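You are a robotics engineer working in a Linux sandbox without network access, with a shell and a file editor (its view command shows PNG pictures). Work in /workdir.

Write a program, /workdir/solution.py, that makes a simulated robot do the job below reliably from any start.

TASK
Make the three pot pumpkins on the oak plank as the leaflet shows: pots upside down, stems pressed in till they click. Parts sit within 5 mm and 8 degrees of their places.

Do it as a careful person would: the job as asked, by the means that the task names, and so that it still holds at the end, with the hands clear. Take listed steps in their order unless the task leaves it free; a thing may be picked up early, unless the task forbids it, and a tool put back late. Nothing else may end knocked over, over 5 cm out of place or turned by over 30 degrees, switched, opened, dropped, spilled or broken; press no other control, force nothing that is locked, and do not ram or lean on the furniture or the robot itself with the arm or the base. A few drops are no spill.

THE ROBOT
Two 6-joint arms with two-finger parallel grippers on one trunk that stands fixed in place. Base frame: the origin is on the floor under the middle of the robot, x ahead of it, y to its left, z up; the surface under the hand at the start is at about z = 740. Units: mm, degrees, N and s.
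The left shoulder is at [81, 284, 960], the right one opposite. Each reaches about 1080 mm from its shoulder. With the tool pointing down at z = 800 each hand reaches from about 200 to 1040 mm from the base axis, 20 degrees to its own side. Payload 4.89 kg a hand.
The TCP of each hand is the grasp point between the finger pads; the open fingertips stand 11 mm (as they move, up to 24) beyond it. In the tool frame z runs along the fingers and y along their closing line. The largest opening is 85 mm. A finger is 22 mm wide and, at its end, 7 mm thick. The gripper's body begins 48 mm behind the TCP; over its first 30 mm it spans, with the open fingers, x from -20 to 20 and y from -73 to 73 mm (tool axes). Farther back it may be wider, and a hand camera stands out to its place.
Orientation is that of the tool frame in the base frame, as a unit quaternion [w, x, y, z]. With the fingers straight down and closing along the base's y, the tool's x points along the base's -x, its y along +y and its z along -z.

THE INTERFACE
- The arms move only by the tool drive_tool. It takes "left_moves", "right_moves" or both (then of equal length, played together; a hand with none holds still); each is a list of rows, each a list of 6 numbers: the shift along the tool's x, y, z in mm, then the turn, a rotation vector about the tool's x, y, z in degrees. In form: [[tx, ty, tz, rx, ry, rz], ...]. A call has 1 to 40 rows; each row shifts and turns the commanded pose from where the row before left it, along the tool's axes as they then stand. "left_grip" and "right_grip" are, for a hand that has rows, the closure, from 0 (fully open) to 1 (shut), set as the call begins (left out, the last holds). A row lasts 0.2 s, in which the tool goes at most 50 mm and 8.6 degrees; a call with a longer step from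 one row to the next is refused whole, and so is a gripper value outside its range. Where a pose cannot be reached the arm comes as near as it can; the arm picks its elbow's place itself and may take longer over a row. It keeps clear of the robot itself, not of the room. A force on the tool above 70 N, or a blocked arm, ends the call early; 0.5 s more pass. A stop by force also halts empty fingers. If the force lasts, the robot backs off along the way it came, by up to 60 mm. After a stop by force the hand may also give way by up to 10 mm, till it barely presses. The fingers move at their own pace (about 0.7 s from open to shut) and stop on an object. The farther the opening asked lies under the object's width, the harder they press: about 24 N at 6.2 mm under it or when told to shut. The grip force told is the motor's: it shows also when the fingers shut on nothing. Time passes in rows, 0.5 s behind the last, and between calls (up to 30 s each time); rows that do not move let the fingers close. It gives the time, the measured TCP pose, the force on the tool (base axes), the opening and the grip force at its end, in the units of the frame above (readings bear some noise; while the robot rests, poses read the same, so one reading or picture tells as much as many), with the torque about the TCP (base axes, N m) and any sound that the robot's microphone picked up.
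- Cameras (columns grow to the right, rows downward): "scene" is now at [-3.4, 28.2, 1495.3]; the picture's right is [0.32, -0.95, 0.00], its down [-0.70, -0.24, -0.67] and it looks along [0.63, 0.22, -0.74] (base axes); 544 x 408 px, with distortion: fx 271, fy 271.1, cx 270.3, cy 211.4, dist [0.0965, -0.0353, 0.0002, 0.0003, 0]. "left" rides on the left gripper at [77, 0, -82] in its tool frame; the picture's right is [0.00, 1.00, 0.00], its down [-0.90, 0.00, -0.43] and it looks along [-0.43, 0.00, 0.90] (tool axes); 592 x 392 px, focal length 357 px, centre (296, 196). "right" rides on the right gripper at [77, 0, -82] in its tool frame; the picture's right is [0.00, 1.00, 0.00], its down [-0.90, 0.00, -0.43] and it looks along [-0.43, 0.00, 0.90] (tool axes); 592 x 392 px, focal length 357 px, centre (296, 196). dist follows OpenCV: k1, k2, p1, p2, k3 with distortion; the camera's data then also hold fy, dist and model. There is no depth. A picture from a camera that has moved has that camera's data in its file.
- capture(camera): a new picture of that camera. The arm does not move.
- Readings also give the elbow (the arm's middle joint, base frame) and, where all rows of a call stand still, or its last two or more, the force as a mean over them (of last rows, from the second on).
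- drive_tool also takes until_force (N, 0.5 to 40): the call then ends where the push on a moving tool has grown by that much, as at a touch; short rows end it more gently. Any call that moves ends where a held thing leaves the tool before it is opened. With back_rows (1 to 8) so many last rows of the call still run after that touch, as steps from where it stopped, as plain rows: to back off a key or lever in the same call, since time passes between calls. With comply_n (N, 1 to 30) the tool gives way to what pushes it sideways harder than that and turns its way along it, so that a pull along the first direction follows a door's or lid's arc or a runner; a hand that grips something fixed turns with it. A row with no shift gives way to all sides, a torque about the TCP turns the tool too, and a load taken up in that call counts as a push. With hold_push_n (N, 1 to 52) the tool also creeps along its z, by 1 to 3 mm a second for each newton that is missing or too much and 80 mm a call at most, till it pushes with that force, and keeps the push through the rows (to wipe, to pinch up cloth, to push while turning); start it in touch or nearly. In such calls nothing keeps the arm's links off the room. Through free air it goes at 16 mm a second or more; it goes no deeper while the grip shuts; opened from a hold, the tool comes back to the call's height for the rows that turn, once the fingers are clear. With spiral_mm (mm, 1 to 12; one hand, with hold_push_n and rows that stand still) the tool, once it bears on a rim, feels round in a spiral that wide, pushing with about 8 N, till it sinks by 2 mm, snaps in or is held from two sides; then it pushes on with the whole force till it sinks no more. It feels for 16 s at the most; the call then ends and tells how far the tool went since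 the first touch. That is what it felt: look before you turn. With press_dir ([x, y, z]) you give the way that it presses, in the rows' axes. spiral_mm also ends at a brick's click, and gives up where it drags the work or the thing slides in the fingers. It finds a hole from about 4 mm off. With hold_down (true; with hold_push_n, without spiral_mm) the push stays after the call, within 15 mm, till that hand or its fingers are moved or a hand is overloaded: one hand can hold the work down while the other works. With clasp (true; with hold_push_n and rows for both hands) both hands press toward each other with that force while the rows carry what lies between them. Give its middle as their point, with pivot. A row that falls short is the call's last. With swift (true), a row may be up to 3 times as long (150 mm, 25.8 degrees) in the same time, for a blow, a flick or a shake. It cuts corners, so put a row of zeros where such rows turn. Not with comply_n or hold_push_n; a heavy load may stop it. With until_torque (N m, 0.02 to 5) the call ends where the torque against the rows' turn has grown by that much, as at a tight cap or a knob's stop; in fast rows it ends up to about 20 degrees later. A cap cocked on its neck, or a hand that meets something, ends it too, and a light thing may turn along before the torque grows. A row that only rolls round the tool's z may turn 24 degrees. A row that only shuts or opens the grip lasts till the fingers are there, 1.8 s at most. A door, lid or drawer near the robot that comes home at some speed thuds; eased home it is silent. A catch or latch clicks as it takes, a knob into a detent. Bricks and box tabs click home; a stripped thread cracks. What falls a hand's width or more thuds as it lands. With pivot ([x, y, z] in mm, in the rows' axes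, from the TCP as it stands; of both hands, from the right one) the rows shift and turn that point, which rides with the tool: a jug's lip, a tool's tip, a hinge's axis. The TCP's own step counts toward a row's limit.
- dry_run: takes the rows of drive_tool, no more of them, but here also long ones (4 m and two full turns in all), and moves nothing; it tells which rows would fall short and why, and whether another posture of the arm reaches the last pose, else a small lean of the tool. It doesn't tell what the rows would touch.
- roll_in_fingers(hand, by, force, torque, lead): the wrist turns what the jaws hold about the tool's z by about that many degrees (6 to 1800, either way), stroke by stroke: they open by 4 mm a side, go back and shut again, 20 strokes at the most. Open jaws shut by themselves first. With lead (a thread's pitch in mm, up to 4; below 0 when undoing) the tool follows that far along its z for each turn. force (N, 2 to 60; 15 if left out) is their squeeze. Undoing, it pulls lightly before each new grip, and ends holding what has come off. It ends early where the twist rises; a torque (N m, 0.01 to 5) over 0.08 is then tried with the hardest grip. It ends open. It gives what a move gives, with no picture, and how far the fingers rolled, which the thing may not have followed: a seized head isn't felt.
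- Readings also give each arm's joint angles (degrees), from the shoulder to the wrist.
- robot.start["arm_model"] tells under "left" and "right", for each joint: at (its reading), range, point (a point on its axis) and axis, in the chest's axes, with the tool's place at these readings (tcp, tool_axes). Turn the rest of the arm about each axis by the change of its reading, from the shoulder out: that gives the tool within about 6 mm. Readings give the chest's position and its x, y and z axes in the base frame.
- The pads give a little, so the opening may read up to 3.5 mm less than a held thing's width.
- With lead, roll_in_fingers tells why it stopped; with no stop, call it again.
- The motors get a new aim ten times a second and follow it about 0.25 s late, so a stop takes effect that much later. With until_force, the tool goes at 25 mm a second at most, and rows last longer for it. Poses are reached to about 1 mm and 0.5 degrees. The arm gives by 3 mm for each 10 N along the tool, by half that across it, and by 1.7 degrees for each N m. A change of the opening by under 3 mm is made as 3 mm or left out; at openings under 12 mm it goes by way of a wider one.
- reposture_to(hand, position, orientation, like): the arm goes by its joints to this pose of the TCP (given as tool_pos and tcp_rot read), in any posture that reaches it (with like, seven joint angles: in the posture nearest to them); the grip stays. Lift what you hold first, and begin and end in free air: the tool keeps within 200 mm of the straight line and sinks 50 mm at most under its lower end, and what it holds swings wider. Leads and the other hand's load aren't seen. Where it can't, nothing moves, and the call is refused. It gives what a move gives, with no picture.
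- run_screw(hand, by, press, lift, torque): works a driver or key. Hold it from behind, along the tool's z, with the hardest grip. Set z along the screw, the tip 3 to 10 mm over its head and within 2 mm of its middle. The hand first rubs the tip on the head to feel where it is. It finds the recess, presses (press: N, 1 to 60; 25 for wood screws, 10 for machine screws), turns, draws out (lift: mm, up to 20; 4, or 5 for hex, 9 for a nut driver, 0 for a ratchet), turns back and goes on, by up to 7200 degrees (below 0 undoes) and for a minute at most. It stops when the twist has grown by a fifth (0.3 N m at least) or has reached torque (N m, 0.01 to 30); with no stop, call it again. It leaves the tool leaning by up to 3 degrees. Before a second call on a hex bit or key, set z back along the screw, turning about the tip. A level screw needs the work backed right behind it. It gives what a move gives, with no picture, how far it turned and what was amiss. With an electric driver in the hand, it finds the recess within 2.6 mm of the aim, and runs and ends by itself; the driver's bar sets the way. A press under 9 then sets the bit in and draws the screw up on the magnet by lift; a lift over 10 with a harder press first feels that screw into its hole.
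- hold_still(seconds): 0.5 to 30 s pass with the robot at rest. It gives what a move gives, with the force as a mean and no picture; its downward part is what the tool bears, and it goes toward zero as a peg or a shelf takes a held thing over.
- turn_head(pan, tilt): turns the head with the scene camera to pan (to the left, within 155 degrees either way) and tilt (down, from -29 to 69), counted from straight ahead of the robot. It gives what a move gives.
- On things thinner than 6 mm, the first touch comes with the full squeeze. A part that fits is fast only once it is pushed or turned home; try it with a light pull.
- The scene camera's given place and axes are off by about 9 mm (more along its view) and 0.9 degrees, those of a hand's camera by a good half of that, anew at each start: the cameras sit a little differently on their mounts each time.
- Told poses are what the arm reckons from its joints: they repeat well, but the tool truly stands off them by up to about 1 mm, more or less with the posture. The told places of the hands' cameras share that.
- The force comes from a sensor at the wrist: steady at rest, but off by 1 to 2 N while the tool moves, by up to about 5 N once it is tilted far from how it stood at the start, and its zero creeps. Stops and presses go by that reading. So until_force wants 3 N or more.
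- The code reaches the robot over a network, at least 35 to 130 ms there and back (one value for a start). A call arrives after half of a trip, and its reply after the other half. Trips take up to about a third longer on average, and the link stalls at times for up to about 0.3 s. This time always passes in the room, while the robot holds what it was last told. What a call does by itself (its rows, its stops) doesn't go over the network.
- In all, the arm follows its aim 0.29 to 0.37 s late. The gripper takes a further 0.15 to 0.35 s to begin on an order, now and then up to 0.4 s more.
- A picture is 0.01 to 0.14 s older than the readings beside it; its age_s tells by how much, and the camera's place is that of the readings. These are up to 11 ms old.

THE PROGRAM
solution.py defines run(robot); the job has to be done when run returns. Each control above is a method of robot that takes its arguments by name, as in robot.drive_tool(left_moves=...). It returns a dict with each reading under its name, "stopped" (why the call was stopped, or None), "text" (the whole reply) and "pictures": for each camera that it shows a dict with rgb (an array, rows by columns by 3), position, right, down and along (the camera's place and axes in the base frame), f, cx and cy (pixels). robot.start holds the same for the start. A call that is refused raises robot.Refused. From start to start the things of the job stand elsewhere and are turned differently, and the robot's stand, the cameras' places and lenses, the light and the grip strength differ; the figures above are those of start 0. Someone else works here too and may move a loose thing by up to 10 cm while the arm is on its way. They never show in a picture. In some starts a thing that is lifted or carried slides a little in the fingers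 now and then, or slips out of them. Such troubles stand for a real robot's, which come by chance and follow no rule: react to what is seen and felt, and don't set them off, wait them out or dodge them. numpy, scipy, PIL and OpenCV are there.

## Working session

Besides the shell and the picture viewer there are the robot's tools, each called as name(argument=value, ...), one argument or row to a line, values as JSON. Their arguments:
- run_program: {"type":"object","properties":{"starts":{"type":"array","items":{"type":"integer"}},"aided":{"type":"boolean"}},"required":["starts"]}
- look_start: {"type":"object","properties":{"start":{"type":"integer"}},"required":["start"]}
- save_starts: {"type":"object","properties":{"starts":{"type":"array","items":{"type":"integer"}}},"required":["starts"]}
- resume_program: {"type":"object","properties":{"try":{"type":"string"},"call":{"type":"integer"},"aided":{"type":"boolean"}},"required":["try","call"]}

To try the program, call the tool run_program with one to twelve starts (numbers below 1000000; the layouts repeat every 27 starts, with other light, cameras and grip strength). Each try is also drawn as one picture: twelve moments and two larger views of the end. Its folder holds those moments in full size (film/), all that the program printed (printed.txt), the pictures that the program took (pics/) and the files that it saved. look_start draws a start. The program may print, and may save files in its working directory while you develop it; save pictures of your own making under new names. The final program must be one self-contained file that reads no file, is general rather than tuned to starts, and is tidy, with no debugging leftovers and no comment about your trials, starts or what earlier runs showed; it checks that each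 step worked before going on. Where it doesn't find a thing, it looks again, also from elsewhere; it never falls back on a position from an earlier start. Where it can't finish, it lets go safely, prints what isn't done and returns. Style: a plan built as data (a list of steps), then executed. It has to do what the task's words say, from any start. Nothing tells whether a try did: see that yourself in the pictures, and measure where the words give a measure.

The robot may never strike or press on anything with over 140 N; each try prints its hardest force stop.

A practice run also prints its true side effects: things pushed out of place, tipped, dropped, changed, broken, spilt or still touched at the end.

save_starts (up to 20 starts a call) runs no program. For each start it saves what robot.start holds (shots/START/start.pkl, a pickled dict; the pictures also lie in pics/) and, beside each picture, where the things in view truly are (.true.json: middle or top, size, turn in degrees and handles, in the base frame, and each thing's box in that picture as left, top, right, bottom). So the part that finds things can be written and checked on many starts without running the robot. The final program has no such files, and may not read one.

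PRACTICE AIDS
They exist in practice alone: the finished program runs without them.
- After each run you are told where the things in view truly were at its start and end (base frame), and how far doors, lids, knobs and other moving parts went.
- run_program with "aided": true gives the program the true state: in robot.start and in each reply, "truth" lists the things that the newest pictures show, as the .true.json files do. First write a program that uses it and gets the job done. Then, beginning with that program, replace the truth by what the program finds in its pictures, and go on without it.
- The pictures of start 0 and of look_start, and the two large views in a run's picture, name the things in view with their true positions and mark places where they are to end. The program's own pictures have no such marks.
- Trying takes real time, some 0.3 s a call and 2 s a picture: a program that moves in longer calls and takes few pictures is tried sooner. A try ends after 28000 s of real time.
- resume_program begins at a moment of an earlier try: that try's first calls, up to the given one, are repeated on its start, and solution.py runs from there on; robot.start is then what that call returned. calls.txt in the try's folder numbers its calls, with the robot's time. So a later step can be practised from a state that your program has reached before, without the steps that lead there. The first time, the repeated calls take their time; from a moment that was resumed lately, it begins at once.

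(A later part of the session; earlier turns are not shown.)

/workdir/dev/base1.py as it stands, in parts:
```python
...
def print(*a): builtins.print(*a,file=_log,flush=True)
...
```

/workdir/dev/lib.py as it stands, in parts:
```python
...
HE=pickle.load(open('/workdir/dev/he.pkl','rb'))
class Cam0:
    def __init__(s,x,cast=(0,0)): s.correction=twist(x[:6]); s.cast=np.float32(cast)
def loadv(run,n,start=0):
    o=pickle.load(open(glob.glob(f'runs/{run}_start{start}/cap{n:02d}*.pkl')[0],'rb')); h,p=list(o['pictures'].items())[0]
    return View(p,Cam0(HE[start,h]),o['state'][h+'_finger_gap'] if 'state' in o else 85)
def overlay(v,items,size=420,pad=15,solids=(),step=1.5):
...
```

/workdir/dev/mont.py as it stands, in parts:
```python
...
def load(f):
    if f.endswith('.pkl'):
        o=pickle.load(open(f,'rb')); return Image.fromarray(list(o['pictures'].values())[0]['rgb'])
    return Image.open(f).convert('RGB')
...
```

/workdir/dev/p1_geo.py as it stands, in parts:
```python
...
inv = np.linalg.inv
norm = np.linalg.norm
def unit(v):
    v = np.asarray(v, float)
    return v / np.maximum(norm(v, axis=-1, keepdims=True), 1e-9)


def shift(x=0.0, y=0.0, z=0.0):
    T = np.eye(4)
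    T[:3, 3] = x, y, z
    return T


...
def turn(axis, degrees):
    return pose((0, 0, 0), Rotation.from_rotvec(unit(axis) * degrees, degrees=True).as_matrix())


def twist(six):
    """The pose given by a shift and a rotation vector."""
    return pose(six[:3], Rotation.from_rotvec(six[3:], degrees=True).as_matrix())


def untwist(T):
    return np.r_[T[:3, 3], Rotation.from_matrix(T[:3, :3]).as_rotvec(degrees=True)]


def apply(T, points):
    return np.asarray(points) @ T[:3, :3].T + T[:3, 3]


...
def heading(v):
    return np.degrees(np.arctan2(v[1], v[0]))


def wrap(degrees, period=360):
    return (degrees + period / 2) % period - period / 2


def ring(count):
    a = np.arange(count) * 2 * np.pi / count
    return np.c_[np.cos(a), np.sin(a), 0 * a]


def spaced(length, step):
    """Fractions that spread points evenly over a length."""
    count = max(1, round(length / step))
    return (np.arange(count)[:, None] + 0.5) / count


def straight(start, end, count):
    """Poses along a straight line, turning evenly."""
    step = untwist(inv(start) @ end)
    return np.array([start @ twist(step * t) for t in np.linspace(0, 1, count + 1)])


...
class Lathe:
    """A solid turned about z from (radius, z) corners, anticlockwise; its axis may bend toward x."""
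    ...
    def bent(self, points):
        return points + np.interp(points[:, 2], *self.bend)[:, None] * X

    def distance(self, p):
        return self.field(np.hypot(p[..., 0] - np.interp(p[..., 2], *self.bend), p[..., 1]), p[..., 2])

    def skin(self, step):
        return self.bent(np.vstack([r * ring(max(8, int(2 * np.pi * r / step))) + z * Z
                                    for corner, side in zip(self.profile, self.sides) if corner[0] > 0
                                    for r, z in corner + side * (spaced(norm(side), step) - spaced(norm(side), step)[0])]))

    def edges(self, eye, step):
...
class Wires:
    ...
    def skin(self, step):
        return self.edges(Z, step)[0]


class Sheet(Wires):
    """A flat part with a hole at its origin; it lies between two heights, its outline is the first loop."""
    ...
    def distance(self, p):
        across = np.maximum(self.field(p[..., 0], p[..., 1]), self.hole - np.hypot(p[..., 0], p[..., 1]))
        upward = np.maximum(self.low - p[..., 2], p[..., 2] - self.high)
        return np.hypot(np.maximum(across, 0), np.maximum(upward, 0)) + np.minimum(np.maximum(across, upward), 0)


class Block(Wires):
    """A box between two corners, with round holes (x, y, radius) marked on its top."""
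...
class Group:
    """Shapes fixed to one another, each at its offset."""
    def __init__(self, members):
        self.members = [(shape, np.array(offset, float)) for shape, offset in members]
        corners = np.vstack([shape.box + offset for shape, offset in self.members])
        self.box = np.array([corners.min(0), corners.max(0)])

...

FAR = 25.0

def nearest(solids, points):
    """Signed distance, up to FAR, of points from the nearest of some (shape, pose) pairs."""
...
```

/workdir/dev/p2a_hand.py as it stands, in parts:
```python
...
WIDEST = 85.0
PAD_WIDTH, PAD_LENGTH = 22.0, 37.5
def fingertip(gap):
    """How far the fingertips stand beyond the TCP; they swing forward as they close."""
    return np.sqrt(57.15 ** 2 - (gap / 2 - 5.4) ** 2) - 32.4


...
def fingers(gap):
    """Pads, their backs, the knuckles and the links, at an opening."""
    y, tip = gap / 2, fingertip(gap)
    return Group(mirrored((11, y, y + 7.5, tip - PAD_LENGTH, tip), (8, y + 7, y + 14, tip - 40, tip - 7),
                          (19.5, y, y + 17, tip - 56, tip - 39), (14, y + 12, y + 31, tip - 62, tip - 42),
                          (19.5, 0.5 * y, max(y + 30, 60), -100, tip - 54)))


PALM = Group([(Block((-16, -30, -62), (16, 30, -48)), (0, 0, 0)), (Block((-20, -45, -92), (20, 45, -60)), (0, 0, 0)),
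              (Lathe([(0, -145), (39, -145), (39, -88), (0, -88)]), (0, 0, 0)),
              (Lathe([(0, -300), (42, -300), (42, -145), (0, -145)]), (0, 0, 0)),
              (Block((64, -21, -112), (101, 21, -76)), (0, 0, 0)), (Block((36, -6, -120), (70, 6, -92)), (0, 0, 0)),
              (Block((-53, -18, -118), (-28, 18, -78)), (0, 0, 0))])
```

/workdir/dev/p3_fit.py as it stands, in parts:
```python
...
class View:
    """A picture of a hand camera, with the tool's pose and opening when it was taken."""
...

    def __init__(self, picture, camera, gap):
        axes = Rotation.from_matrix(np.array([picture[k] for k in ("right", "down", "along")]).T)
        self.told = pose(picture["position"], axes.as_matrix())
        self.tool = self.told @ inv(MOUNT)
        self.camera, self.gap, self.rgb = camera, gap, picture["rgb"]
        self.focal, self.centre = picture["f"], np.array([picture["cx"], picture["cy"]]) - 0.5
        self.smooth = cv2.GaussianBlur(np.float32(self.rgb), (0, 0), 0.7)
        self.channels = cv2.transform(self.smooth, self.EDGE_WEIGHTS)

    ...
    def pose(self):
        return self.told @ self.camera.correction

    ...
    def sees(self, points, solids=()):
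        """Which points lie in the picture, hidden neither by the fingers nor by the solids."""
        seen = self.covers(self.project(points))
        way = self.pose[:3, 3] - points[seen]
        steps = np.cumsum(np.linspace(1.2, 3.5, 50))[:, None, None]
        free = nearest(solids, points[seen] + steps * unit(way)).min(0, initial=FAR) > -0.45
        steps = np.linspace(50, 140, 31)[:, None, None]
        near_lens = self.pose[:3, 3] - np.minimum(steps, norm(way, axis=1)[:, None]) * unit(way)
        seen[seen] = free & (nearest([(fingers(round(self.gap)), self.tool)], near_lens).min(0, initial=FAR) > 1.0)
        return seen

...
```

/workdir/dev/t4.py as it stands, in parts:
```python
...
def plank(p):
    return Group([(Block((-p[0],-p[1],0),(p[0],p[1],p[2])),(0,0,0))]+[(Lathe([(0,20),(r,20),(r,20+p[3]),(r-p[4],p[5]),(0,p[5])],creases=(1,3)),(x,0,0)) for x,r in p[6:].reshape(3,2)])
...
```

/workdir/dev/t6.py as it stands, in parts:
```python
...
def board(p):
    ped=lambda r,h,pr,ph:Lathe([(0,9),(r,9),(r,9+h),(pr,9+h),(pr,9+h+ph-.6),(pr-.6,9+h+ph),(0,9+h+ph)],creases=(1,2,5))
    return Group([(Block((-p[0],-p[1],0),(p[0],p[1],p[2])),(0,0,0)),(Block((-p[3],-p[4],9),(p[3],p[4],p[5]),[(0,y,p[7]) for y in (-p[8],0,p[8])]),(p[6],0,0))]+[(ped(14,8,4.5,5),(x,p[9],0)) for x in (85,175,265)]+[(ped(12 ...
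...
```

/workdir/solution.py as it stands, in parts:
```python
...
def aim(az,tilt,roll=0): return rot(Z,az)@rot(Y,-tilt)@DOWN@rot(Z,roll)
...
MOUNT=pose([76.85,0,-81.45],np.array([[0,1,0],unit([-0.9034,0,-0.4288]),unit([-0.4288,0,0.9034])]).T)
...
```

View /workdir/pics/a.png

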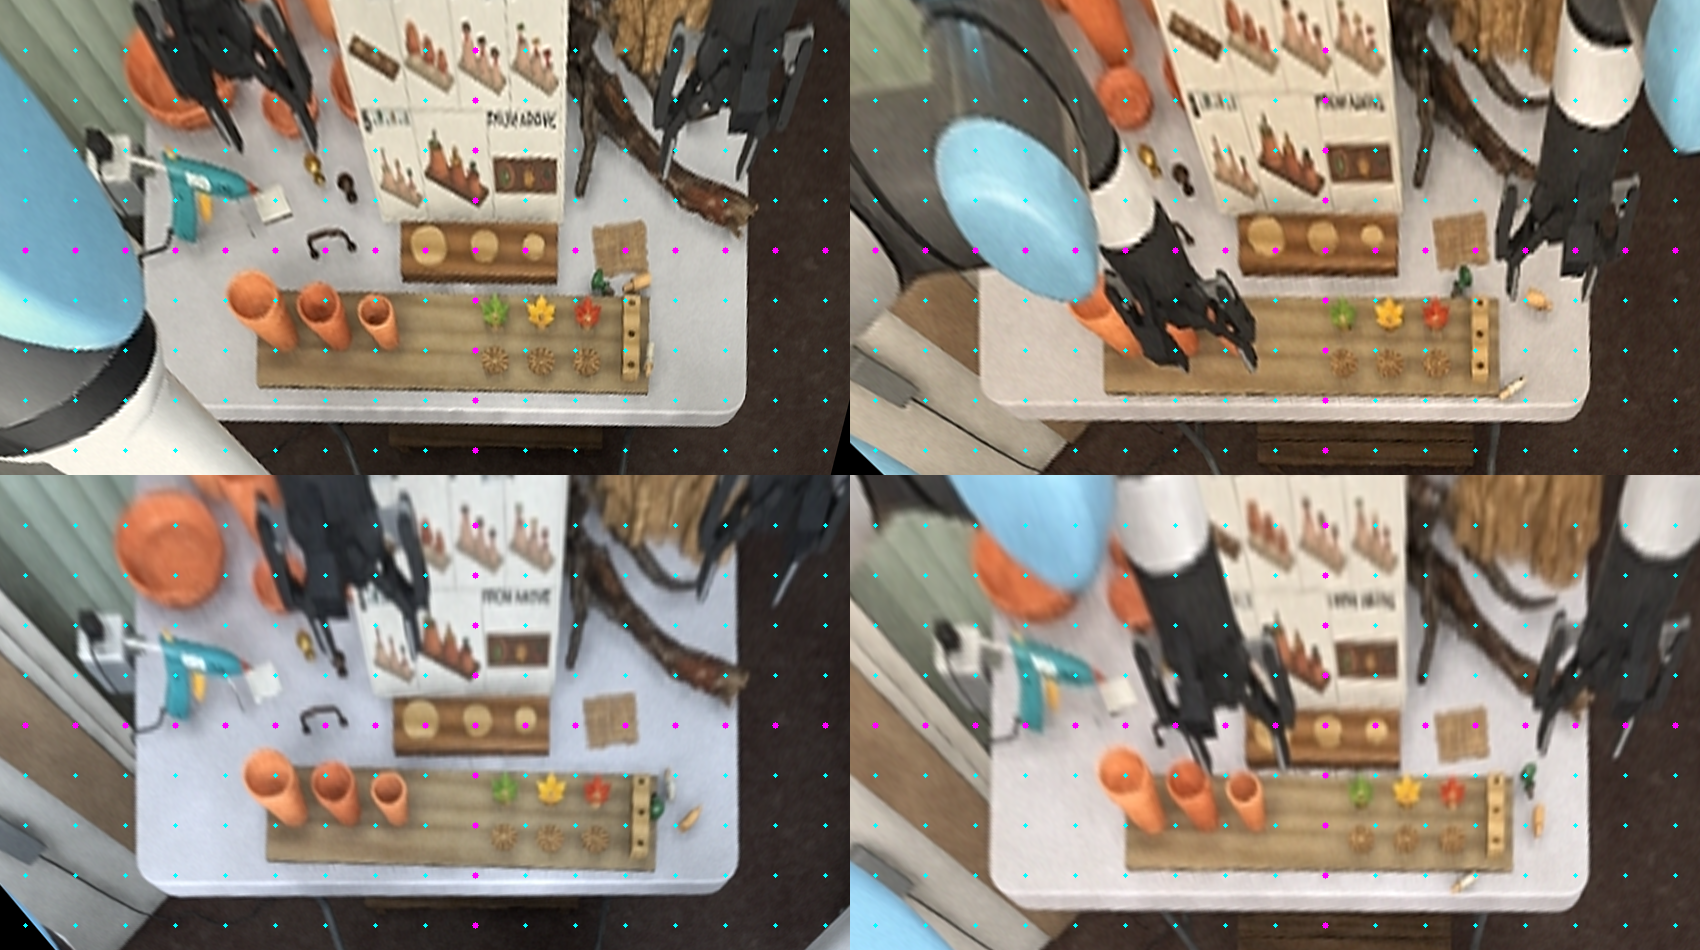

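```bash
cd /workdir; python3 - <<'EOF'
import re
s=open('dev/p1_geo.py').read()
s=s[:s.index('FAR = 25.0')]+'''def nearest(solids, points, far=15.0):
    """Signed distance, up to far, of points from the nearest of some (shape, pose) pairs."""
    flat = points.reshape(-1, 3)
    best = np.full(len(flat), far)
    low, high = flat.min(0, initial=np.inf), flat.max(0, initial=-np.inf)
    for shape, T in solids:
        middle = apply(T, (shape.box[0] + shape.box[1]) / 2)
        half = abs(T[:3, :3]) @ (shape.box[1] - shape.box[0]) / 2 + far
        if (middle + half < low).any() or (middle - half > high).any():
            continue
        near = np.flatnonzero(abs(flat[:, 2] - middle[2]) < half[2])
        near = near[(abs(flat[near, :2] - middle[:2]) < half[:2]).all(1)]
        if len(near):
            best[near] = np.minimum(best[near], shape.distance((flat[near] - T[:3, 3]) @ T[:3, :3]))
    return best.reshape(points.shape[:-1])

'''
s=s.replace('''        self.members = [(shape, np.array(offset, float)) for shape, offset in members]
''','''        self.members = [(shape, np.array(offset, float)) for shape, offset in members]
''')
s=s.replace('''        return self.bent(np.vstack([r * ring(max(8, int(2 * np.pi * r / step))) + z * Z
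                                    for corner, side in zip(self.profile, self.sides) if corner[0] > 0
                                    for r, z in corner + side * (spaced(norm(side), step) - spaced(norm(side), step)[0])]))
''','''        stations = np.vstack([np.linspace(corner, corner + side, int(norm(side) / step) + 1, endpoint=False)
                              for corner, side in zip(self.profile, self.sides) if max(corner[0], side[0]) > 0])
        return self.bent(np.vstack([r * ring(int(2 * np.pi * r / step) + 1) + z * Z for r, z in stations]))
''')
open('dev/p1_geo.py','w').write(s)
s=open('dev/p3_fit.py').read().replace('initial=FAR','initial=np.inf')
open('dev/p3_fit.py','w').write(s)
EOF
cat >> dev/p2a_hand.py <<'EOF'

@lru_cache(maxsize=None)
def hand_points(gap):
    """Points on the hand, and the room that each should keep: none at the pads, more farther back."""
    points = np.vstack([shape.skin(3.8 if i < 4 else 9) for i, (shape, _) in enumerate(fingers(gap).members)]
                       + [PALM.skin(14)])
    return points, np.interp(fingertip(gap) - points[:, 2], (20, 45, 100), (0, 1.5, 6))


Grasp = namedtuple("Grasp", "tool width opening cost")


def pinches(contact, closing, tilt, width, dip, slack=16.0, cost=0.0):
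    """Both ways to close along a level line through a point, with the tool tilted about that line.

    The pads reach down by dip below the point; slack is how much wider the fingers come in.
    """
    side = np.cross(closing, -Z)
    lean, level = np.sin(np.radians(tilt)), np.cos(np.radians(tilt))
    along, across = lean * side - level * Z, level * side + lean * Z
    inside = min(PAD_WIDTH / 2, 0.5 * dip / (abs(lean) + 1e-9))
    depth = (dip - inside * abs(lean)) / level
    tcp = contact + (depth - fingertip(width)) * along + np.sign(lean) * (PAD_WIDTH / 2 - inside) * across
    return jaws(tcp, along, closing, width, slack, cost)


def jaws(tcp, along, closing, width, slack, cost):
    """A grasp and its twin with the camera on the other side."""
    return [Grasp(pose(tcp, np.array([np.cross(y, along), y, along]).T), width, min(width + slack, WIDEST), cost)
            for y in (unit(closing), -unit(closing))]

EOF
cat > dev/p2b_kit.py <<'EOF'

# ----------------------------------------------------------------- the kit
# A part's frame is the one in which it ends up on the plank: z points up, and
# the origin lies on its axis where it bears on what is under it.

TABLE = 740.0
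BOARD_TOP, RACK_TOP, PLANK_TOP = 9.0, 31.0, 20.0
POT_SPOTS = [(-335, 0, BOARD_TOP), (-225, 0, BOARD_TOP), (-128, 0, BOARD_TOP)]
COLLAR_SPOTS = [(x, -47, 17) for x in (85, 175, 265)]
LEAF_SPOTS = [(x, 34.5, 23) for x in (85, 175, 265)]
RACK_SPOTS = [(350, y, RACK_TOP) for y in (-60, 0, 60)]
BOSS_SPOTS = [(x, 0, PLANK_TOP) for x in (-98, 12, 108)]
PEG = [(0, -18.6), (3.5, -18.6), (5.5, -15.4), (5.5, 0)]


def pedestal(radius, top, pin):
    return Lathe([(0, BOARD_TOP - top), (radius, BOARD_TOP - top), (radius, 0), (4.5, 0), (4.5, pin), (0, pin)], (2, 4))


def boss(radius):
    return Lathe([(0, 0), (radius, 0), (radius, 1.6), (radius - 2.1, 5.2), (0, 5.2)], (1, 3))


def pleats(count, radius, z, phase):
    return radius * ring(96) + (z + 1.5 * np.cos(count * np.radians(np.arange(96) * 3.75 - phase)))[:, None] * Z


def maple():
    half = np.array([(0, -13), (7.4, -13.4), (13.2, -11.1), (19.3, -8), (25.3, -5.3), (18.4, 4.1), (22.1, 7.5),
                     (25.2, 12.3), (24.8, 15.1), (28.3, 23.8), (20, 22.2), (18, 24), (9.6, 19.9), (9.2, 27.2),
                     (7.6, 32.7), (5.2, 32.5), (0, 43.1)])
    outline = np.r_[half, half[-2:0:-1] * (-1, 1)]
    return Sheet([np.c_[outline, 0.1 + (outline / (28, 43)) ** 2 @ (1.84, 4.6)]], (7.3, 1.2), 0, 1.5)


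BOARD = Group([(Block((-390, -95, 0), (390, 95, BOARD_TOP)), (0, 0, 0)),
               (Block((-15.3, -75.5, BOARD_TOP), (15.3, 75.5, RACK_TOP), [(0, y, 6.5) for _, y, _ in RACK_SPOTS]),
                (RACK_SPOTS[0][0], 0, 0))]
              + [(pedestal(14, spot[2], 5), spot) for spot in COLLAR_SPOTS]
              + [(pedestal(12, spot[2], 4), spot) for spot in LEAF_SPOTS])
PLANK = Group([(Block((-154.5, -52.5, 0), (154.5, 52.5, PLANK_TOP - 1)), (0, 0, 0))]
              + [(boss(radius), spot) for radius, spot in zip((35.7, 28.9, 22.1), BOSS_SPOTS)])

# top: the height at which the next part bears; period: the turn that makes no difference, 0 for any;
# rests: how the part can lie on a flat top; colours: points on it with the hue that they show.
Kind = namedtuple("Kind", "shape top period grasps rests colours")


def lying(shape, pitch, rolls=(0,)):
    """Poses on the plane z = 0 with the part's axis raised by pitch."""
    poses = [turn(Y, 90 - pitch) @ turn(Z, roll) @ shift(z=-shape.box[:, 2].mean()) for roll in rolls]
    return [shift(z=-apply(T, shape.skin(1))[:, 2].min()) @ T for T in poses]


def pot(rim, band, shoulder, base, height, mouth, floor):
    shape = Lathe([(mouth, 0), (rim - 0.7, 0), (rim, 0.7), (rim - 0.8, band), (shoulder, band),
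                   (base + 0.15, height - 0.8), (base - 0.7, height), (6.25, height), (6.25, height - 5.5),
                   (floor, height - 5.5)], (0, 3, 6, 7, 8))
    inward = unit((floor - mouth, 0, height - 5.5))
    chord = np.sqrt((mouth + band * inward[0] / inward[2]) ** 2 - (PAD_WIDTH / 2) ** 2)
    wall = np.array([(rim - 0.8 + chord) / 2, 0, band])
    grasps = jaws(wall + (11 - fingertip(10)) * inward, inward, np.cross(Y, inward), rim - 0.8 - chord, 16, 0)
    for tilt, (share, cost) in itertools.product(range(0, 80, 10), ((0.56, 0), (0.64, 0.7), (0.72, 1.8))):
        z = share * height
        width = 2 * np.interp(z, (band, height), (shoulder, base))
        along = turn(Y, -tilt)[:3, :3] @ -Z
        lowest = z * Z + np.sin(np.radians(tilt)) * (12 * along + PAD_WIDTH / 2 * np.cross(along, Y))
        grasps += jaws(lowest - fingertip(width) * along, along, Y, width, 20, cost)
    pitch = -np.degrees(np.arctan2(rim - 0.8 - base, height - 0.8 - band))
    return Kind(shape, height, 0, grasps, [shift(z=height) @ turn(X, 180), np.eye(4), *lying(shape, pitch)],
                [("clay", shape.skin(14))])


def collar():
    shape = Sheet([pleats(14, 26.8, 1.6, 9), pleats(12, 24.4, 5.8, 1)], (7.6, 5.5), 1.5, 5.0)
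    grasps = [grasp for way, tilt, (dip, cost) in itertools.product(ring(24)[:12], range(-50, 60, 10), ((6, 0), (4, 0.6), (1.2, 4)))
              for grasp in pinches((0, 0, 1.6), way, tilt, 53.6, dip, cost=cost)]
    return Kind(shape, 8.0, 180, grasps, [np.eye(4)], [("burlap", 17 * ring(24) + 5.5 * Z)])


def leaf(colour):
    lines = (((0, 23.8, 3.3), X, 56.6, 0), ((0, 15, 2.4), Y, 56.3, 1.5))
    grasps = [grasp for (point, way, width, extra), tilt, (dip, cost) in
              itertools.product(lines, range(-55, 60, 5), ((9, 0), (6, 0.6), (2.2, 4)))
              for grasp in pinches(np.array(point), way, tilt, width, dip, cost=cost + extra)]
    blade = np.array([(x, y, 1.5) for x, y in ((0, 12), (0, 20), (0, 28), (8, 12), (16, 17), (13, 8), (13, -2), (17, -4))])
    return Kind(maple(), 1.5, 360, grasps, [np.eye(4)], [(colour, np.r_[blade, blade * (-1, 1, 1)])])


def stem(shape, colour, waist, radius, pitch, period=0):
    """waist: the height at which it is held, radius: its radius there."""
    middle, ends = shape.bent(np.array([waist * Z]))[0], shape.box[:, 2]
    grasps = []
    for way, tilt in itertools.product(ring(24 if period else 1), (0, 15, 30, 40, 50, 60, 75, 90)):
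        along = np.sin(np.radians(tilt)) * way - np.cos(np.radians(tilt)) * Z
        low = np.radians(np.clip(tilt + pitch, 35, 90))
        for depth, cost in ((8, 0), (min(7, (radius - 1.5 - PAD_WIDTH / 2 * np.cos(low)) / np.sin(low)), 0.4)):
            for slack, extra in ((16, 0), (5, 1.5)):
                grasps += jaws(middle + (depth - fingertip(2 * radius)) * along, along, np.cross(Z, way), 2 * radius,
                               slack, cost + extra)
    for way in ring(8 if period else 1):
        grasps += jaws(ends.mean() * Z + (4 - fingertip(np.ptp(ends))) * way, way, Z, np.ptp(ends), 10, 6)
    body = np.linspace(0.5 * Z, (ends[1] - 5) * Z, 12)[6 if pitch > 5 else 2:]
    return Kind(shape, 0, period, grasps, lying(shape, pitch, (0, 90, 180, 270) if period else (0,)),
                [(colour, shape.bent(body)), ("wood", np.linspace(-14 * Z, -5 * Z, 4))])


TWIG = Lathe(PEG + [(9.3, 0), (8.9, 6), (8.1, 24), (7.6, 41.2), (0, 41.2)], (1, 4, 7),
             [(z, 4.1 * (z / 41.2) ** 2) for z in np.linspace(0, 41.2, 8)])
CORK = Lathe(PEG + [(10.1, 0), (10.5, 0.5), (10.6, 34.8), (9.8, 35.6), (0, 35.6)], (1, 4, 7))
KNOB = Lathe(PEG + [(10.8, 0), (10.8, 2.9), (8.9, 4.4), (6.1, 7.1), (5.7, 13.5), (9.2, 17.2), (14.8, 20.3), (15.9, 25),
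                    (13.4, 28.2), (8.3, 32), (0, 34)], (1, 4))


def slab(shape, colour, top):
    (left, near, _), (right, far, _) = shape.box
    face = np.array([(x, y, top) for x in np.linspace(left + 15, right - 15, 14) for y in (near + 10, far - 10)])
    return Kind(shape, top, 360, [], [np.eye(4)], [(colour, face)])


KINDS = {
    "board": slab(BOARD, "card", BOARD_TOP),
    "plank": slab(PLANK, "oak", PLANK_TOP),
    "large pot": pot(45.8, 18.7, 42.6, 27.8, 82, 40.2, 24),
    "middle pot": pot(38.8, 15.9, 35.4, 24, 70, 33.4, 19),
    "little pot": pot(31.8, 13, 28.4, 20.9, 58, 26.6, 16),
    **dict.fromkeys(("first collar", "second collar", "third collar"), collar()),
    "green leaf": leaf("green"),
    "yellow leaf": leaf("yellow"),
    "red leaf": leaf("red"),
    "birch stem": stem(TWIG, "bark", 19, 8.3, 0, period=360),
    "cork stem": stem(CORK, "cork", 17, 10.5, 0),
    "knob stem": stem(KNOB, "glaze", 23.5, 15.7, 12),
}

EOF
cat > dev/p4_arm.py <<'EOF'

# ---------------------------------------------------------------- the arms

class Stuck(Exception):
    """Something cannot be found, reached or done."""


def pointing(azimuth, tilt):
    """The tool pointing down, then tilted toward the azimuth; its camera is on the other side."""
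    return turn(Z, azimuth) @ turn(Y, 180 - tilt)


class Arm:
    """An arm with its kinematics, its commanded pose, its camera's correction and its load."""

    def __init__(self, robot, name):
        self.robot, self.name, self.side = robot, name, 1 if name == "left" else -1
        model = robot.start["arm_model"][name]
        points, axes = np.array(model["point"]), np.array(model["axis"])
        self.base = points[0] + robot.start["chest position"]
        self.upper, self.fore = (norm(np.cross(points[b] - points[a], axes[1])) for a, b in ((1, 3), (3, 4)))
        self.offset = abs((points[6] - points[0]) @ axes[1])
        self.wrist = abs((points[6] - points[5]) @ axes[5])
        self.reach = abs((model["tcp"] - points[5]) @ axes[6])
        self.limits = np.delete(np.array(model["range"]), 2, 0)
        self.reading = robot.start
        self.aim = self.tool
        self.home = shift(500, 560 * self.side, 1120) @ pointing(0, 0)
        self.correction = np.eye(4)
        self.held = self.grip = None

    @property
    def tool(self):
        w, *vector = self.reading[self.name + "_tcp_rot"]
        return pose(self.reading[self.name + "_tool_pos"], Rotation.from_quat([*vector, w]).as_matrix())

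    @property
    def gap(self):
        return float(np.clip(self.reading[self.name + "_finger_gap"], 0, WIDEST))

    def forward(self, joints):
        """Tool poses, and the elbow and the three wrist joints, for rows of joint angles."""
        q = np.radians(joints)[:, :, None]
        out = np.cos(q[:, 0]) * X - self.side * np.sin(q[:, 0]) * Y
        aside = self.side * np.cross(Z, out)
        forearm = q[:, 1] + q[:, 2]
        tilt = q[:, 3] - forearm
        ahead, down = np.cos(tilt) * out + np.sin(tilt) * Z, np.sin(tilt) * out - np.cos(tilt) * Z
        links = np.stack([self.upper * (np.sin(q[:, 1]) * out + np.cos(q[:, 1]) * Z),
                          self.fore * (np.sin(forearm) * out + np.cos(forearm) * Z),
                          -self.offset * aside, self.wrist * ahead], 1)
        places = self.base + np.cumsum(links, 1)
        z = np.sin(q[:, 4]) * down - np.cos(q[:, 4]) * aside
        x = -np.cos(q[:, 5]) * ahead - self.side * np.sin(q[:, 5]) * np.cross(ahead, z)
        tools = np.tile(np.eye(4), (len(q), 1, 1))
        tools[:, :3] = np.stack([x, np.cross(z, x), z, places[:, 3] + self.reach * z], -1)
        return tools, places

    def inverse(self, tools):
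        """Joint angles, elbow up, for tool poses; NaN out of reach."""
        x, z = tools[:, :3, 0], tools[:, :3, 2]
        wrist = tools[:, :3, 3] - self.reach * z - self.base
        with np.errstate(invalid="ignore"):
            pan = np.arctan2(wrist[:, 1], wrist[:, 0]) + self.side * np.arcsin(self.offset / norm(wrist[:, :2], axis=1))
            out = np.c_[np.cos(pan), np.sin(pan), 0 * pan]
            tilt = np.arctan2((z * out).sum(1), -z[:, 2])
            ahead = np.cos(tilt)[:, None] * out + np.sin(tilt)[:, None] * Z
            r, h = (wrist * out).sum(1) - self.wrist * np.cos(tilt), wrist[:, 2] - self.wrist * np.sin(tilt)
            elbow = np.arccos((r * r + h * h - self.upper ** 2 - self.fore ** 2) / (2 * self.upper * self.fore))
            lift = np.arctan2(r, h) - np.arctan2(self.fore * np.sin(elbow), self.upper + self.fore * np.cos(elbow))
            yaw = np.arccos(-self.side * (z * np.cross(Z, out)).sum(1))
        roll = np.arctan2(-self.side * (x * np.cross(ahead, z)).sum(1), -(x * ahead).sum(1))
        return np.degrees(np.c_[-self.side * pan, lift, elbow, tilt + lift + elbow, yaw, roll])

    def strain(self, tools):
        """A cost for poses near the joints' ends or with the arm stretched out; infinite beyond them."""
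        joints = self.inverse(tools)
        spare = np.minimum(joints - self.limits[:, 0], self.limits[:, 1] - joints) - (2, 2, 10, 2, 2, 2)
        spare[:, 4] = 62 - abs(joints[:, 4] - 90)
        cost = ((1 - np.clip(spare / (6, 6, 30, 6, 6, 6), 0, 1)) ** 2).sum(1) * 2
        return np.where((spare > 0).all(1), cost, np.inf)

    def room(self, tools, gap, solids, load=None):
        """For each tool pose, how much room the arm, the hand and some points that it carries have to spare."""
        points, kept = hand_points(round(gap))
        if load is not None:
            points, kept = np.r_[points, load], np.r_[kept, np.zeros(len(load))]
        points = np.einsum("nij,pj->npi", tools[:, :3, :3], points, optimize=True) + tools[:, None, :3, 3]
        places = self.forward(self.inverse(tools))[1]
        balls = np.concatenate([places, (places[:, 1:] + places[:, :-1]) / 2], 1)
        links = nearest(solids, balls, 100.0) - (80, 68, 68, 68, 62, 55, 55)
        forearm = unit(places[:, 0] - places[:, 1])[:, None]
        away = points[:, ::12] - places[:, 1:2]
        own = norm(away - np.maximum((away * forearm).sum(-1, keepdims=True), 0) * forearm, axis=-1) - 75
        return np.min([(nearest(solids, points, 20.0) - kept).min(1), links.min(1), own.min(1)], 0)

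    def swing(self, start, end):
        """Poses, closely spaced, through which the joints turn evenly from one pose to another."""
        first, last = self.inverse(np.array([start, end]))
        return self.forward(np.linspace(first, last, int(abs(last - first).max() * 2) + 8))[0]

    def drive(self, poses, gap=None, **options):
        """One row to each pose in turn; tells whether the arm got through without a stop."""
        if gap is not None:
            options[self.name + "_grip"] = float(np.clip(1 - gap / WIDEST, 0, 1))
        for first in range(0, len(poses), 40):
            way = [self.aim, *poses[first:first + 40]]
            rows = [untwist(inv(a) @ b).round(4).tolist() for a, b in zip(way, way[1:])]
            self.reading = self.robot.drive_tool(**{self.name + "_moves": rows}, **options)
            note_drive(self, way, options)  # DEV
            self.aim = way[-1]
            if self.reading["stopped"]:
                line = np.vstack([straight(a, b, 20) for a, b in zip(way, way[1:])])
                misses = norm(line[:, :3, 3] - self.tool[:3, 3], axis=1)
                self.aim = line[misses.argmin()] if "until_force" in options and misses.min() < 3 else self.tool
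                return False
        return True

    def slide(self, target, step=20.0, **options):
        """A straight move in rows of at most step mm."""
        change = untwist(inv(self.aim) @ target)
        count = int(max(norm(change[:3]) / step, norm(change[3:]) / 5)) + 1
        return self.drive(straight(self.aim, target, count)[1:], **options)

    def open(self, gap):
        self.drive([self.aim], gap)


def paced(path, pace):
    """Picks from closely spaced poses those for rows that start and end gently; pace 1 is the fastest allowed."""
    steps = inv(path[:-1]) @ path[1:]
    turned = np.degrees(Rotation.from_matrix(steps[:, :3, :3]).magnitude())
    rows = np.r_[0, np.cumsum(np.maximum(norm(steps[:, :3, 3], axis=1) / 47, turned / 8.1) + 1e-9)] / pace
    count = int(np.ceil(rows[-1] + 1))
    speeds = np.r_[0.5, np.ones(count - 2), 0.5] if count > 2 else np.ones(count)
    at = np.interp(np.cumsum(speeds) / speeds.sum() * rows[-1], rows, np.arange(len(path)))
    before = np.minimum(at.astype(int), len(steps) - 1)
    return np.array([path[i] @ twist(untwist(steps[i]) * (t - i)) for i, t in zip(before, at)])

EOF
cat > /tmp/t.py <<'EOF'
PARTS_=['p1_geo','p2a_hand','p2b_kit','p3_fit','p4_arm']; import time; t=time.time(); exec(open('dev/lib.py').read()); print(time.time()-t)
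class R: start=pickle.load(open('shots/0/start.pkl','rb'))
for h in ('left','right'):
    a=Arm(R,h); q=a.inverse(a.tool[None]); print(q,a.forward(q)[0][0,:3,3],a.tool[:3,3],a.strain(a.home[None]),a.inverse(a.home[None]))
print({k:len(v.grasps) for k,v in KINDS.items()},len(hand_points(50)[0]))
for g in KINDS['large pot'].grasps[::8]: print(g.tool[:3,3],g.tool[:3,2],round(g.width,1),nearest([(KINDS['large pot'].shape,np.eye(4))],apply(g.tool,hand_points(round(g.opening))[0])).min().round(1),nearest([(KINDS['large pot'].shape,np.eye(4))],apply(g.tool,hand_points(round(g.width))[0])).min().round(1))
print([ (r[:3,3],r[:3,2]) for r in KINDS['large pot'].rests])
t=time.time(); p=paced(a.swing(a.tool,a.home),1); print(len(p),a.room(p,50,[(BOARD,shift(600,0,740))]),time.time()-t)
EOF
python3 /tmp/t.py
```

```text
1.235706090927124
[[ -8.78  14.01  89.13 103.14  90.    -8.78]] [ 658.2  376.8 1041.1] [ 658.2  376.8 1041.1] [0.] [[-34.52  -6.7   99.62  92.92  90.   -34.52]]
[[ 13.15  17.92  83.49 101.41  90.    13.15]] [ 628.3 -149.5 1044.7] [ 628.3 -149.5 1044.7] [0.] [[-34.53  -6.7   99.62  92.91  90.   -34.53]]
{'board': 0, 'plank': 0, 'large pot': 50, 'middle pot': 50, 'little pot': 50, 'first collar': 792, 'second collar': 792, 'third collar': 792, 'green leaf': 276, 'yellow leaf': 276, 'red leaf': 276, 'birch stem': 1552, 'cork stem': 66, 'knob stem': 66} 2109
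[42.61  0.    5.25] [-0.21  0.    0.98] 10.5 7.3 -0.5
[-0.49  0.   59.68] [ 0.17  0.   -0.98] 72.5 6.7 -1.0
[-0.76  0.   65.57] [ 0.34  0.   -0.94] 69.4 7.9 -1.5
[-1.01  0.   71.79] [ 0.5   0.   -0.87] 66.3 8.8 -2.1
[ 0.42  0.   56.57] [ 0.77  0.   -0.64] 72.5 5.0 -1.6
[-0.67  0.   63.87] [ 0.87  0.   -0.5 ] 69.4 7.0 -1.0
[-2.36  0.   70.9 ] [ 0.94  0.   -0.34] 66.3 8.8 -0.5
[(array([ 0.,  0., 82.]), array([ 0., -0., -1.])), (array([0., 0., 0.]), array([0., 0., 1.])), (array([-39.53,   0.  ,  48.49]), array([ 0.96,  0.  , -0.27]))]
11 [14. 14. 14. 14. 14. 14. 14. 14. 14. 14. 14.] 0.006670475006103516
```

```bash
cd /workdir; cat > dev/p5_bench.py <<'EOF'

# --------------------------------------------------------------- the bench

class Thing:
    """A part of the kit and where it was last seen."""

    def __init__(self, name):
        self.name, self.kind, self.pose = name, KINDS[name], None
        self.shape = self.kind.shape
        self.skin = self.shape.skin(6 if self.kind.grasps else 30)

    @property
    def middle(self):
        return apply(self.pose, self.shape.box.mean(0))

    def spot(self, offset):
        return self.pose @ shift(*offset)


TABLE_TOP = Block((-1500, -2000, TABLE - 300), (3000, 2000, TABLE))
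UNSEEN = Block((-1500, -2000, TABLE), (3000, 2000, TABLE + 130))
LEAFLET = Block((0, -900, 0), (400, 900, 290))
BACK_ROW = Group([(Block(low, high), (0, 0, 0)) for low, high in (
    ((-20, 225, 0), (400, 900, 45)), ((-30, 400, 0), (400, 900, 125)), ((15, -900, 0), (400, -380, 70)))])
IDLE_HAND = Block((-190, -190, -30), (130, 190, 450))


class Bench:
    """What is known of the table, and moving and looking above it."""

    def __init__(self, robot):
        self.robot = robot
        self.arms = [Arm(robot, name) for name in ("left", "right")]
        self.things = {name: Thing(name) for name in KINDS}
        self.board, self.plank = self.things["board"], self.things["plank"]
        self.surroundings = [(UNSEEN, np.eye(4))]
        self.views = []

    def fence(self):
        """Keeps the hands off the leaflet behind the plank and off the tools beside it."""
        ahead = shift(*self.plank.pose[:2, 3], TABLE) @ turn(Z, wrap(heading(self.plank.pose[:3, 1]), 180))
        self.surroundings = [(TABLE_TOP, np.eye(4)), (BACK_ROW, ahead), (LEAFLET, ahead @ shift(60) @ turn(Y, 32))]

    def placed(self, *without):
        """The things that stand on the table, as (shape, pose) pairs."""
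        loads = [arm.held for arm in self.arms]
        return [(thing.shape, thing.pose) for thing in self.things.values()
                if thing.pose is not None and thing not in without and thing not in loads]

    def obstacles(self, arm, *without):
        idle = [(IDLE_HAND, shift(*other.home[:3, 3])) for other in self.arms if other is not arm]
        return self.placed(*without) + self.surroundings + idle

    def room(self, arm, tools, gap):
        load = apply(arm.grip, arm.held.skin) if arm.held else None
        return arm.room(tools, gap, self.obstacles(arm), load)

    def route(self, arm, target, gap):
        """Free stretches from where the arm is to the target, the lowest first; None if there are none."""
        def room(tools):
            return np.min([self.room(arm, tools, g) for g in {round(arm.gap), round(gap)}], 0)

        def raised(tool, rise):
            inward = unit((arm.base - tool[:3, 3]) * (1, 1, 0))
            options = np.array([shift(*(rise * (Z + pull * inward))) @ tool for pull in (0, 0.4, 0.8)])
            return options[arm.strain(options).argmin()]

        ends = np.array([arm.aim, target])
        for rises in sorted(itertools.product((0, 45, 110, 200), repeat=2), key=sum):
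            corners = [ends[0], *[raised(end, rise) for end, rise in zip(ends, rises) if rise], ends[1]]
            if np.isnan(arm.inverse(np.array(corners))).any():
                continue
            stretches = [arm.swing(a, b) for a, b in zip(corners, corners[1:])]
            tools = np.vstack([paced(stretch, 0.3) for stretch in stretches])
            from_ends = norm(tools[:, None, :3, 3] - ends[:, :3, 3], axis=-1)
            if (room(tools) > np.minimum((room(ends) + 0.08 * from_ends).min(1), 11) - 1.5).all():
                return stretches
        return None

    def travel(self, arm, target, gap=None):
        """Takes the hand to a pose in free air, after sending the other hand out of the way."""
        for other in self.arms:
            if other is not arm and target is not arm.home and norm(other.aim[:3, 3] - other.home[:3, 3]) > 5:
                self.travel(other, other.home, WIDEST)
        for _ in range(3):
            stretches = self.route(arm, target, arm.gap if gap is None else gap)
            if stretches is None:
                break
            rows = [paced(stretch, 0.75 if arm.held else 1.0) for stretch in stretches]
            through = arm.drive(np.vstack([np.r_[row, row[-1:]] for row in rows]), gap)
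            miss = untwist(inv(target) @ arm.tool)
            if through and norm(miss[:3]) < 3 and norm(miss[3:]) < 2:
                return
            arm.aim = arm.tool
        raise Stuck(f"the {arm.name} hand found no free way")

    def capture(self, arm):
        view = View(self.robot.capture(camera=arm.name)["pictures"][arm.name], arm)
        self.views.append(view)
        note_view(self, view)  # DEV
        return view

    def look(self, arm, point, distance, wanted):
        """Takes a picture of a point with the tool turned as nearly as wanted; None where the arm can't."""
        turns = np.array([pointing(azimuth, tilt) for azimuth in range(0, 360, 15) for tilt in range(-55, 50, 10)])
        cameras = turns @ MOUNT
        tools = turns.copy()
        sights = cameras[:, :3, :3] @ unit((0, -0.33 if arm.held else -0.08, 1))
        tools[:, :3, 3] = point - distance * sights - cameras[:, :3, 3]
        costs = arm.strain(tools) + np.degrees(Rotation.from_matrix(turns[:, :3, :3] @ wanted[:3, :3].T).magnitude()) / 20
        gap = arm.gap if arm.held else WIDEST
        for i in np.argsort(costs)[:np.isfinite(costs).sum()]:
            if self.room(arm, tools[i:i + 1], gap)[0] > 10 and self.route(arm, tools[i], gap):
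                self.travel(arm, tools[i], None if arm.held else gap)
                return self.capture(arm)
        return None

EOF
python3 - <<'EOF'
s=open('/workdir/dev/p3_fit.py').read()
s=s.replace('''    def __init__(self, picture, camera, gap):''','''    def __init__(self, picture, arm):''').replace('''self.camera, self.gap, self.rgb = camera, gap, picture["rgb"]''','''self.arm, self.gap, self.rgb = arm, arm.gap, picture["rgb"]''').replace('self.camera.correction','self.arm.correction')
open('/workdir/dev/p3_fit.py','w').write(s)
s=open('/workdir/dev/lib.py').read()
s=s.replace('''def __init__(s,x,cast=(0,0)): s.correction=twist(x[:6]); s.cast=np.float32(cast)''','''def __init__(s,x,gap=85): s.correction=twist(x[:6]); s.gap=gap; s.held=None''').replace("Cam0(HE[start,h]),o['state'][h+'_finger_gap'] if 'state' in o else 85)","Cam0(HE[start,h],o['state'][h+'_finger_gap'] if 'state' in o else 85))")
open('/workdir/dev/lib.py','w').write(s)
EOF
cat > dev/d_notes.py <<'EOF'

import pickle, time, builtins
np.set_printoptions(precision=1, suppress=True, linewidth=200)
_LOG = open('log.txt', 'w')
_T = {'truth': {}, 'calls': 0, 't0': time.time()}
def note(*a): builtins.print(*a, file=_LOG, flush=True)
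def note_truth(o):
    for t in o.get('truth', []) or []:
        _T['truth'].setdefault('last', []).append(t)
def note_drive(arm, way, options):
    o = arm.reading; h = arm.name
    extra = [l for l in o['text'].split('\n') if not l.startswith(('left', 'right', 'clock', 'chest', 'head', 'stopped', 'truth'))]
    note(f"  d{_T['calls']} t={o['clock']} {h[0]} n={len(way)-1} to {way[-1][:3,3]} err {np.array(o[h+'_tool_pos'])-way[-1][:3,3]} F {o[h+'_contact_force']} gap {o[h+'_finger_gap']} {o[h+'_grasp_force']}",
         {k[-5:]: round(v, 2) if isinstance(v, float) else v for k, v in options.items()}, (o['stopped'] or '')[:90], extra or '')
def note_view(bench, view):
    n = len(bench.views) - 1; o = _T['capture']
    pickle.dump(dict(picture=o['pictures'][view.arm.name], arm=view.arm.name, gap=view.gap, truth=o.get('truth'), correction=view.arm.correction,
                     held=view.arm.held and view.arm.held.name, grip=view.arm.grip, poses={k: t.pose for k, t in bench.things.items()}), open(f'v{n:03d}.pkl', 'wb'))
    note(f"  v{n} call {_T['calls']} real {time.time()-_T['t0']:.0f}")
class Counted:
    def __init__(s, robot): s.r = robot; s.start = robot.start; s.Refused = robot.Refused
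    def __getattr__(s, k):
        def call(**a):
            o = getattr(s.r, k)(**a); _T['calls'] += 1; _T[k] = o
            return o
        return call
EOF
cat > dev/e3.py <<'EOF'

SURVEY = {"left": [((-230, 20), 330, 0, -25), ((-120, 50), 280, 60, 10), ((0, 110), 280, 0, 15), ((30, 110), 280, -75, 10),
                   ((60, 120), 270, 165, -20), ((170, 50), 280, 75, 5), ((260, 0), 320, -30, -25), ((170, 20), 250, -120, 0)],
          "right": [((220, 0), 320, 0, -25), ((180, 60), 280, 80, 15), ((290, 70), 280, 0, 15), ((400, -30), 320, 10, -25),
                    ((390, 70), 270, 160, -20), ((350, 0), 270, -80, 10), ((360, -50), 270, 100, 10), ((240, -70), 250, -130, 0)]}
def run(robot):
    robot = Counted(robot)
    b = Bench(robot)
    tr = {t['name']: t for t in robot.start['truth']}
    left, right = b.arms
    b.look(left, np.array([740, 190, TABLE]), 500, pointing(0, 0))
    for t, n in ((b.board, 'pumpkin parts board'), (b.plank, 'oak display plank')):
        t.pose = shift(*tr[n]['centre'][:2], TABLE) @ turn(Z, tr[n]['yaw'])
    for n, spot in zip(('large pot', 'middle pot', 'little pot'), POT_SPOTS):
        b.things[n].pose = b.board.spot(spot) @ KINDS[n].rests[0]
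    b.fence()
    for arm in b.arms:
        for (x, y), d, az, tilt in SURVEY[arm.name]:
            note('look', x, y, b.look(arm, apply(b.board.pose, (x, y, 10)), d, pointing(az, tilt)) is not None)
EOF
cat > dev/build.sh <<'EOF'
#!/bin/bash
# usage: build.sh dev|final [extra files]
cd /workdir/dev
if [ "$1" = final ]; then cat p[1-9]*.py | grep -v '# DEV' > ../solution.py; else shift; cat p[1-9]*.py d_notes.py "$@" > ../solution.py; fi
python3 -m py_compile ../solution.py && wc -l ../solution.py
EOF
chmod +x dev/build.sh; dev/build.sh dev e3.py
cat > dev/fake.py <<'EOF'
import pickle,json,sys,os,numpy as np
class Fake:
    class Refused(Exception): pass
    def __init__(s,n,G):
        s.G=G; s.start=pickle.load(open(f'/workdir/shots/{n}/start.pkl','rb')); s.o=dict(s.start); s.o['text']=''; s.o['stopped']=None
        s.start['truth']=json.load(open(f'/workdir/shots/{n}/pics/000_scene.true.json'))['things']
        s.T={h:G['Arm'](s,h).tool for h in ('left','right')}
    def drive_tool(s,**k):
        G=s.G; o=s.o=dict(s.o)
        for h in ('left','right'):
            rows=k.get(h+'_moves')
            if rows:
                assert len(rows)<=40
                for r in rows:
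                    assert np.linalg.norm(r[:3])<=50 and np.linalg.norm(r[3:])<=8.6,r
                    s.T[h]=s.T[h]@G['twist'](np.array(r))
                q=G['Rotation'].from_matrix(s.T[h][:3,:3]).as_quat(); o[h+'_tool_pos']=s.T[h][:3,3].tolist(); o[h+'_tcp_rot']=[q[3],*q[:3]]; o['clock']=round(o['clock']+.2*len(rows)+.6,1)
                if h+'_grip' in k: o[h+'_finger_gap']=85*(1-k[h+'_grip'])
        return o
    def capture(s,camera):
        C=s.T[camera]@s.G['MOUNT']; p=dict(s.start['pictures'][camera]); p.update(position=C[:3,3],right=C[:3,0],down=C[:3,1],along=C[:3,2])
        return dict(pictures={camera:p})
if __name__=='__main__':
    os.makedirs('/tmp/fk',exist_ok=True); os.chdir('/tmp/fk')
    for n in sys.argv[1:]:
        G={'__name__':'sol'}; exec(compile(open('/workdir/solution.py').read(),'/workdir/solution.py','exec'),G); G['run'](Fake(int(n),G)); print(open('log.txt').read()[-400:])
EOF
time python3 dev/fake.py 0 5; grep -E 'look|  d' /tmp/fk/log.txt | cut -c1-70
```

```text
871 ../solution.py
.  0.] F [0.0, 0.0, 0.0] gap 85.0 0.0 {'_grip': 0.0}  ['']
  v14 call 32 real 1
look 350 0 True
  d33 t=66.4 r n=25 to [ 630.8 -161.8  918.6] err [-0.  0.  0.] F [0.0, 0.0, 0.0] gap 85.0 0.0 {'_grip': 0.0}  ['']
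  v15 call 34 real 1
look 360 -50 True
  d35 t=73.4 r n=32 to [619.8   8.8 900.6] err [0. 0. 0.] F [0.0, 0.0, 0.0] gap 85.0 0.0 {'_grip': 0.0}  ['']
  v16 call 36 real 1
look 240 -70 True

 F [0.0, 0.0, 0.0] gap 85.0 0.0 {'_grip': 0.0}  ['']
  v14 call 32 real 1
look 350 0 True
  d33 t=64.8 r n=25 to [ 783.8 -312.8  918.6] err [-0. -0. -0.] F [0.0, 0.0, 0.0] gap 85.0 0.0 {'_grip': 0.0}  ['']
  v15 call 34 real 1
look 360 -50 True
  d35 t=71.8 r n=32 to [ 772.8 -142.2  900.6] err [ 0.  0. -0.] F [0.0, 0.0, 0.0] gap 85.0 0.0 {'_grip': 0.0}  ['']
  v16 call 36 real 1
look 240 -70 True

  d1 t=2.8 r n=11 to [ 500. -560. 1120.] err [-0. -0.  0.] F [0.0, 0.0
  d2 t=4.6 l n=6 to [ 605.9  190.  1115.7] err [ 0. -0.  0.] F [0.0, 0
  d4 t=7.0 l n=9 to [824.5 310.  979.7] err [-0.  0. -0.] F [0.0, 0.0,
look -230 20 True
  d6 t=9.6 l n=10 to [855.9 166.8 927.6] err [ 0.  0. -0.] F [0.0, 0.0
look -120 50 True
  d8 t=12.2 l n=10 to [866.5  80.  918.3] err [ 0.  0. -0.] F [0.0, 0.
look 0 110 True
  d10 t=15.2 l n=12 to [917.3 116.2 918.3] err [ 0.  0. -0.] F [0.0, 0
look 30 110 True
  d12 t=21.8 l n=30 to [897.4  47.5 913. ] err [ 0.  0. -0.] F [0.0, 0
look 60 120 True
  d14 t=24.0 l n=8 to [860.6 -36.2 923. ] err [ 0.  0. -0.] F [0.0, 0.
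look 170 50 True
  d16 t=28.6 l n=20 to [ 745.4 -134.   950.7] err [ 0.  0. -0.] F [0.0
look 260 0 True
  d18 t=31.2 l n=10 to [845.  -39.  893.9] err [ 0.  0. -0.] F [0.0, 0
look 170 20 True
  d20 t=35.8 l n=20 to [ 500.  560. 1120.] err [ 0. -0.  0.] F [0.0, 0
  d21 t=39.4 r n=15 to [ 807.2 -140.   970. ] err [ 0. -0. -0.] F [0.0
look 220 0 True
  d23 t=42.4 r n=12 to [ 867.3 -166.2  918.3] err [-0. -0. -0.] F [0.0
look 180 60 True
  d25 t=45.4 r n=12 to [ 826.5 -210.   918.3] err [ 0. -0. -0.] F [0.0
look 290 70 True
  d27 t=47.4 r n=7 to [ 815.  -314.6  969.8] err [ 0. -0. -0.] F [0.0,
look 400 -30 True
  d29 t=52.2 r n=21 to [ 870.1 -303.3  920. ] err [ 0. -0. -0.] F [0.0
look 390 70 True
  d31 t=59.2 r n=32 to [ 816.2 -237.2  918.6] err [ 0. -0. -0.] F [0.0
look 350 0 True
  d33 t=64.8 r n=25 to [ 783.8 -312.8  918.6] err [-0. -0. -0.] F [0.0
look 360 -50 True
  d35 t=71.8 r n=32 to [ 772.8 -142.2  900.6] err [ 0.  0. -0.] F [0.0
look 240 -70 True
real	0m3.691s
user	0m4.754s
sys	0m0.223s
```

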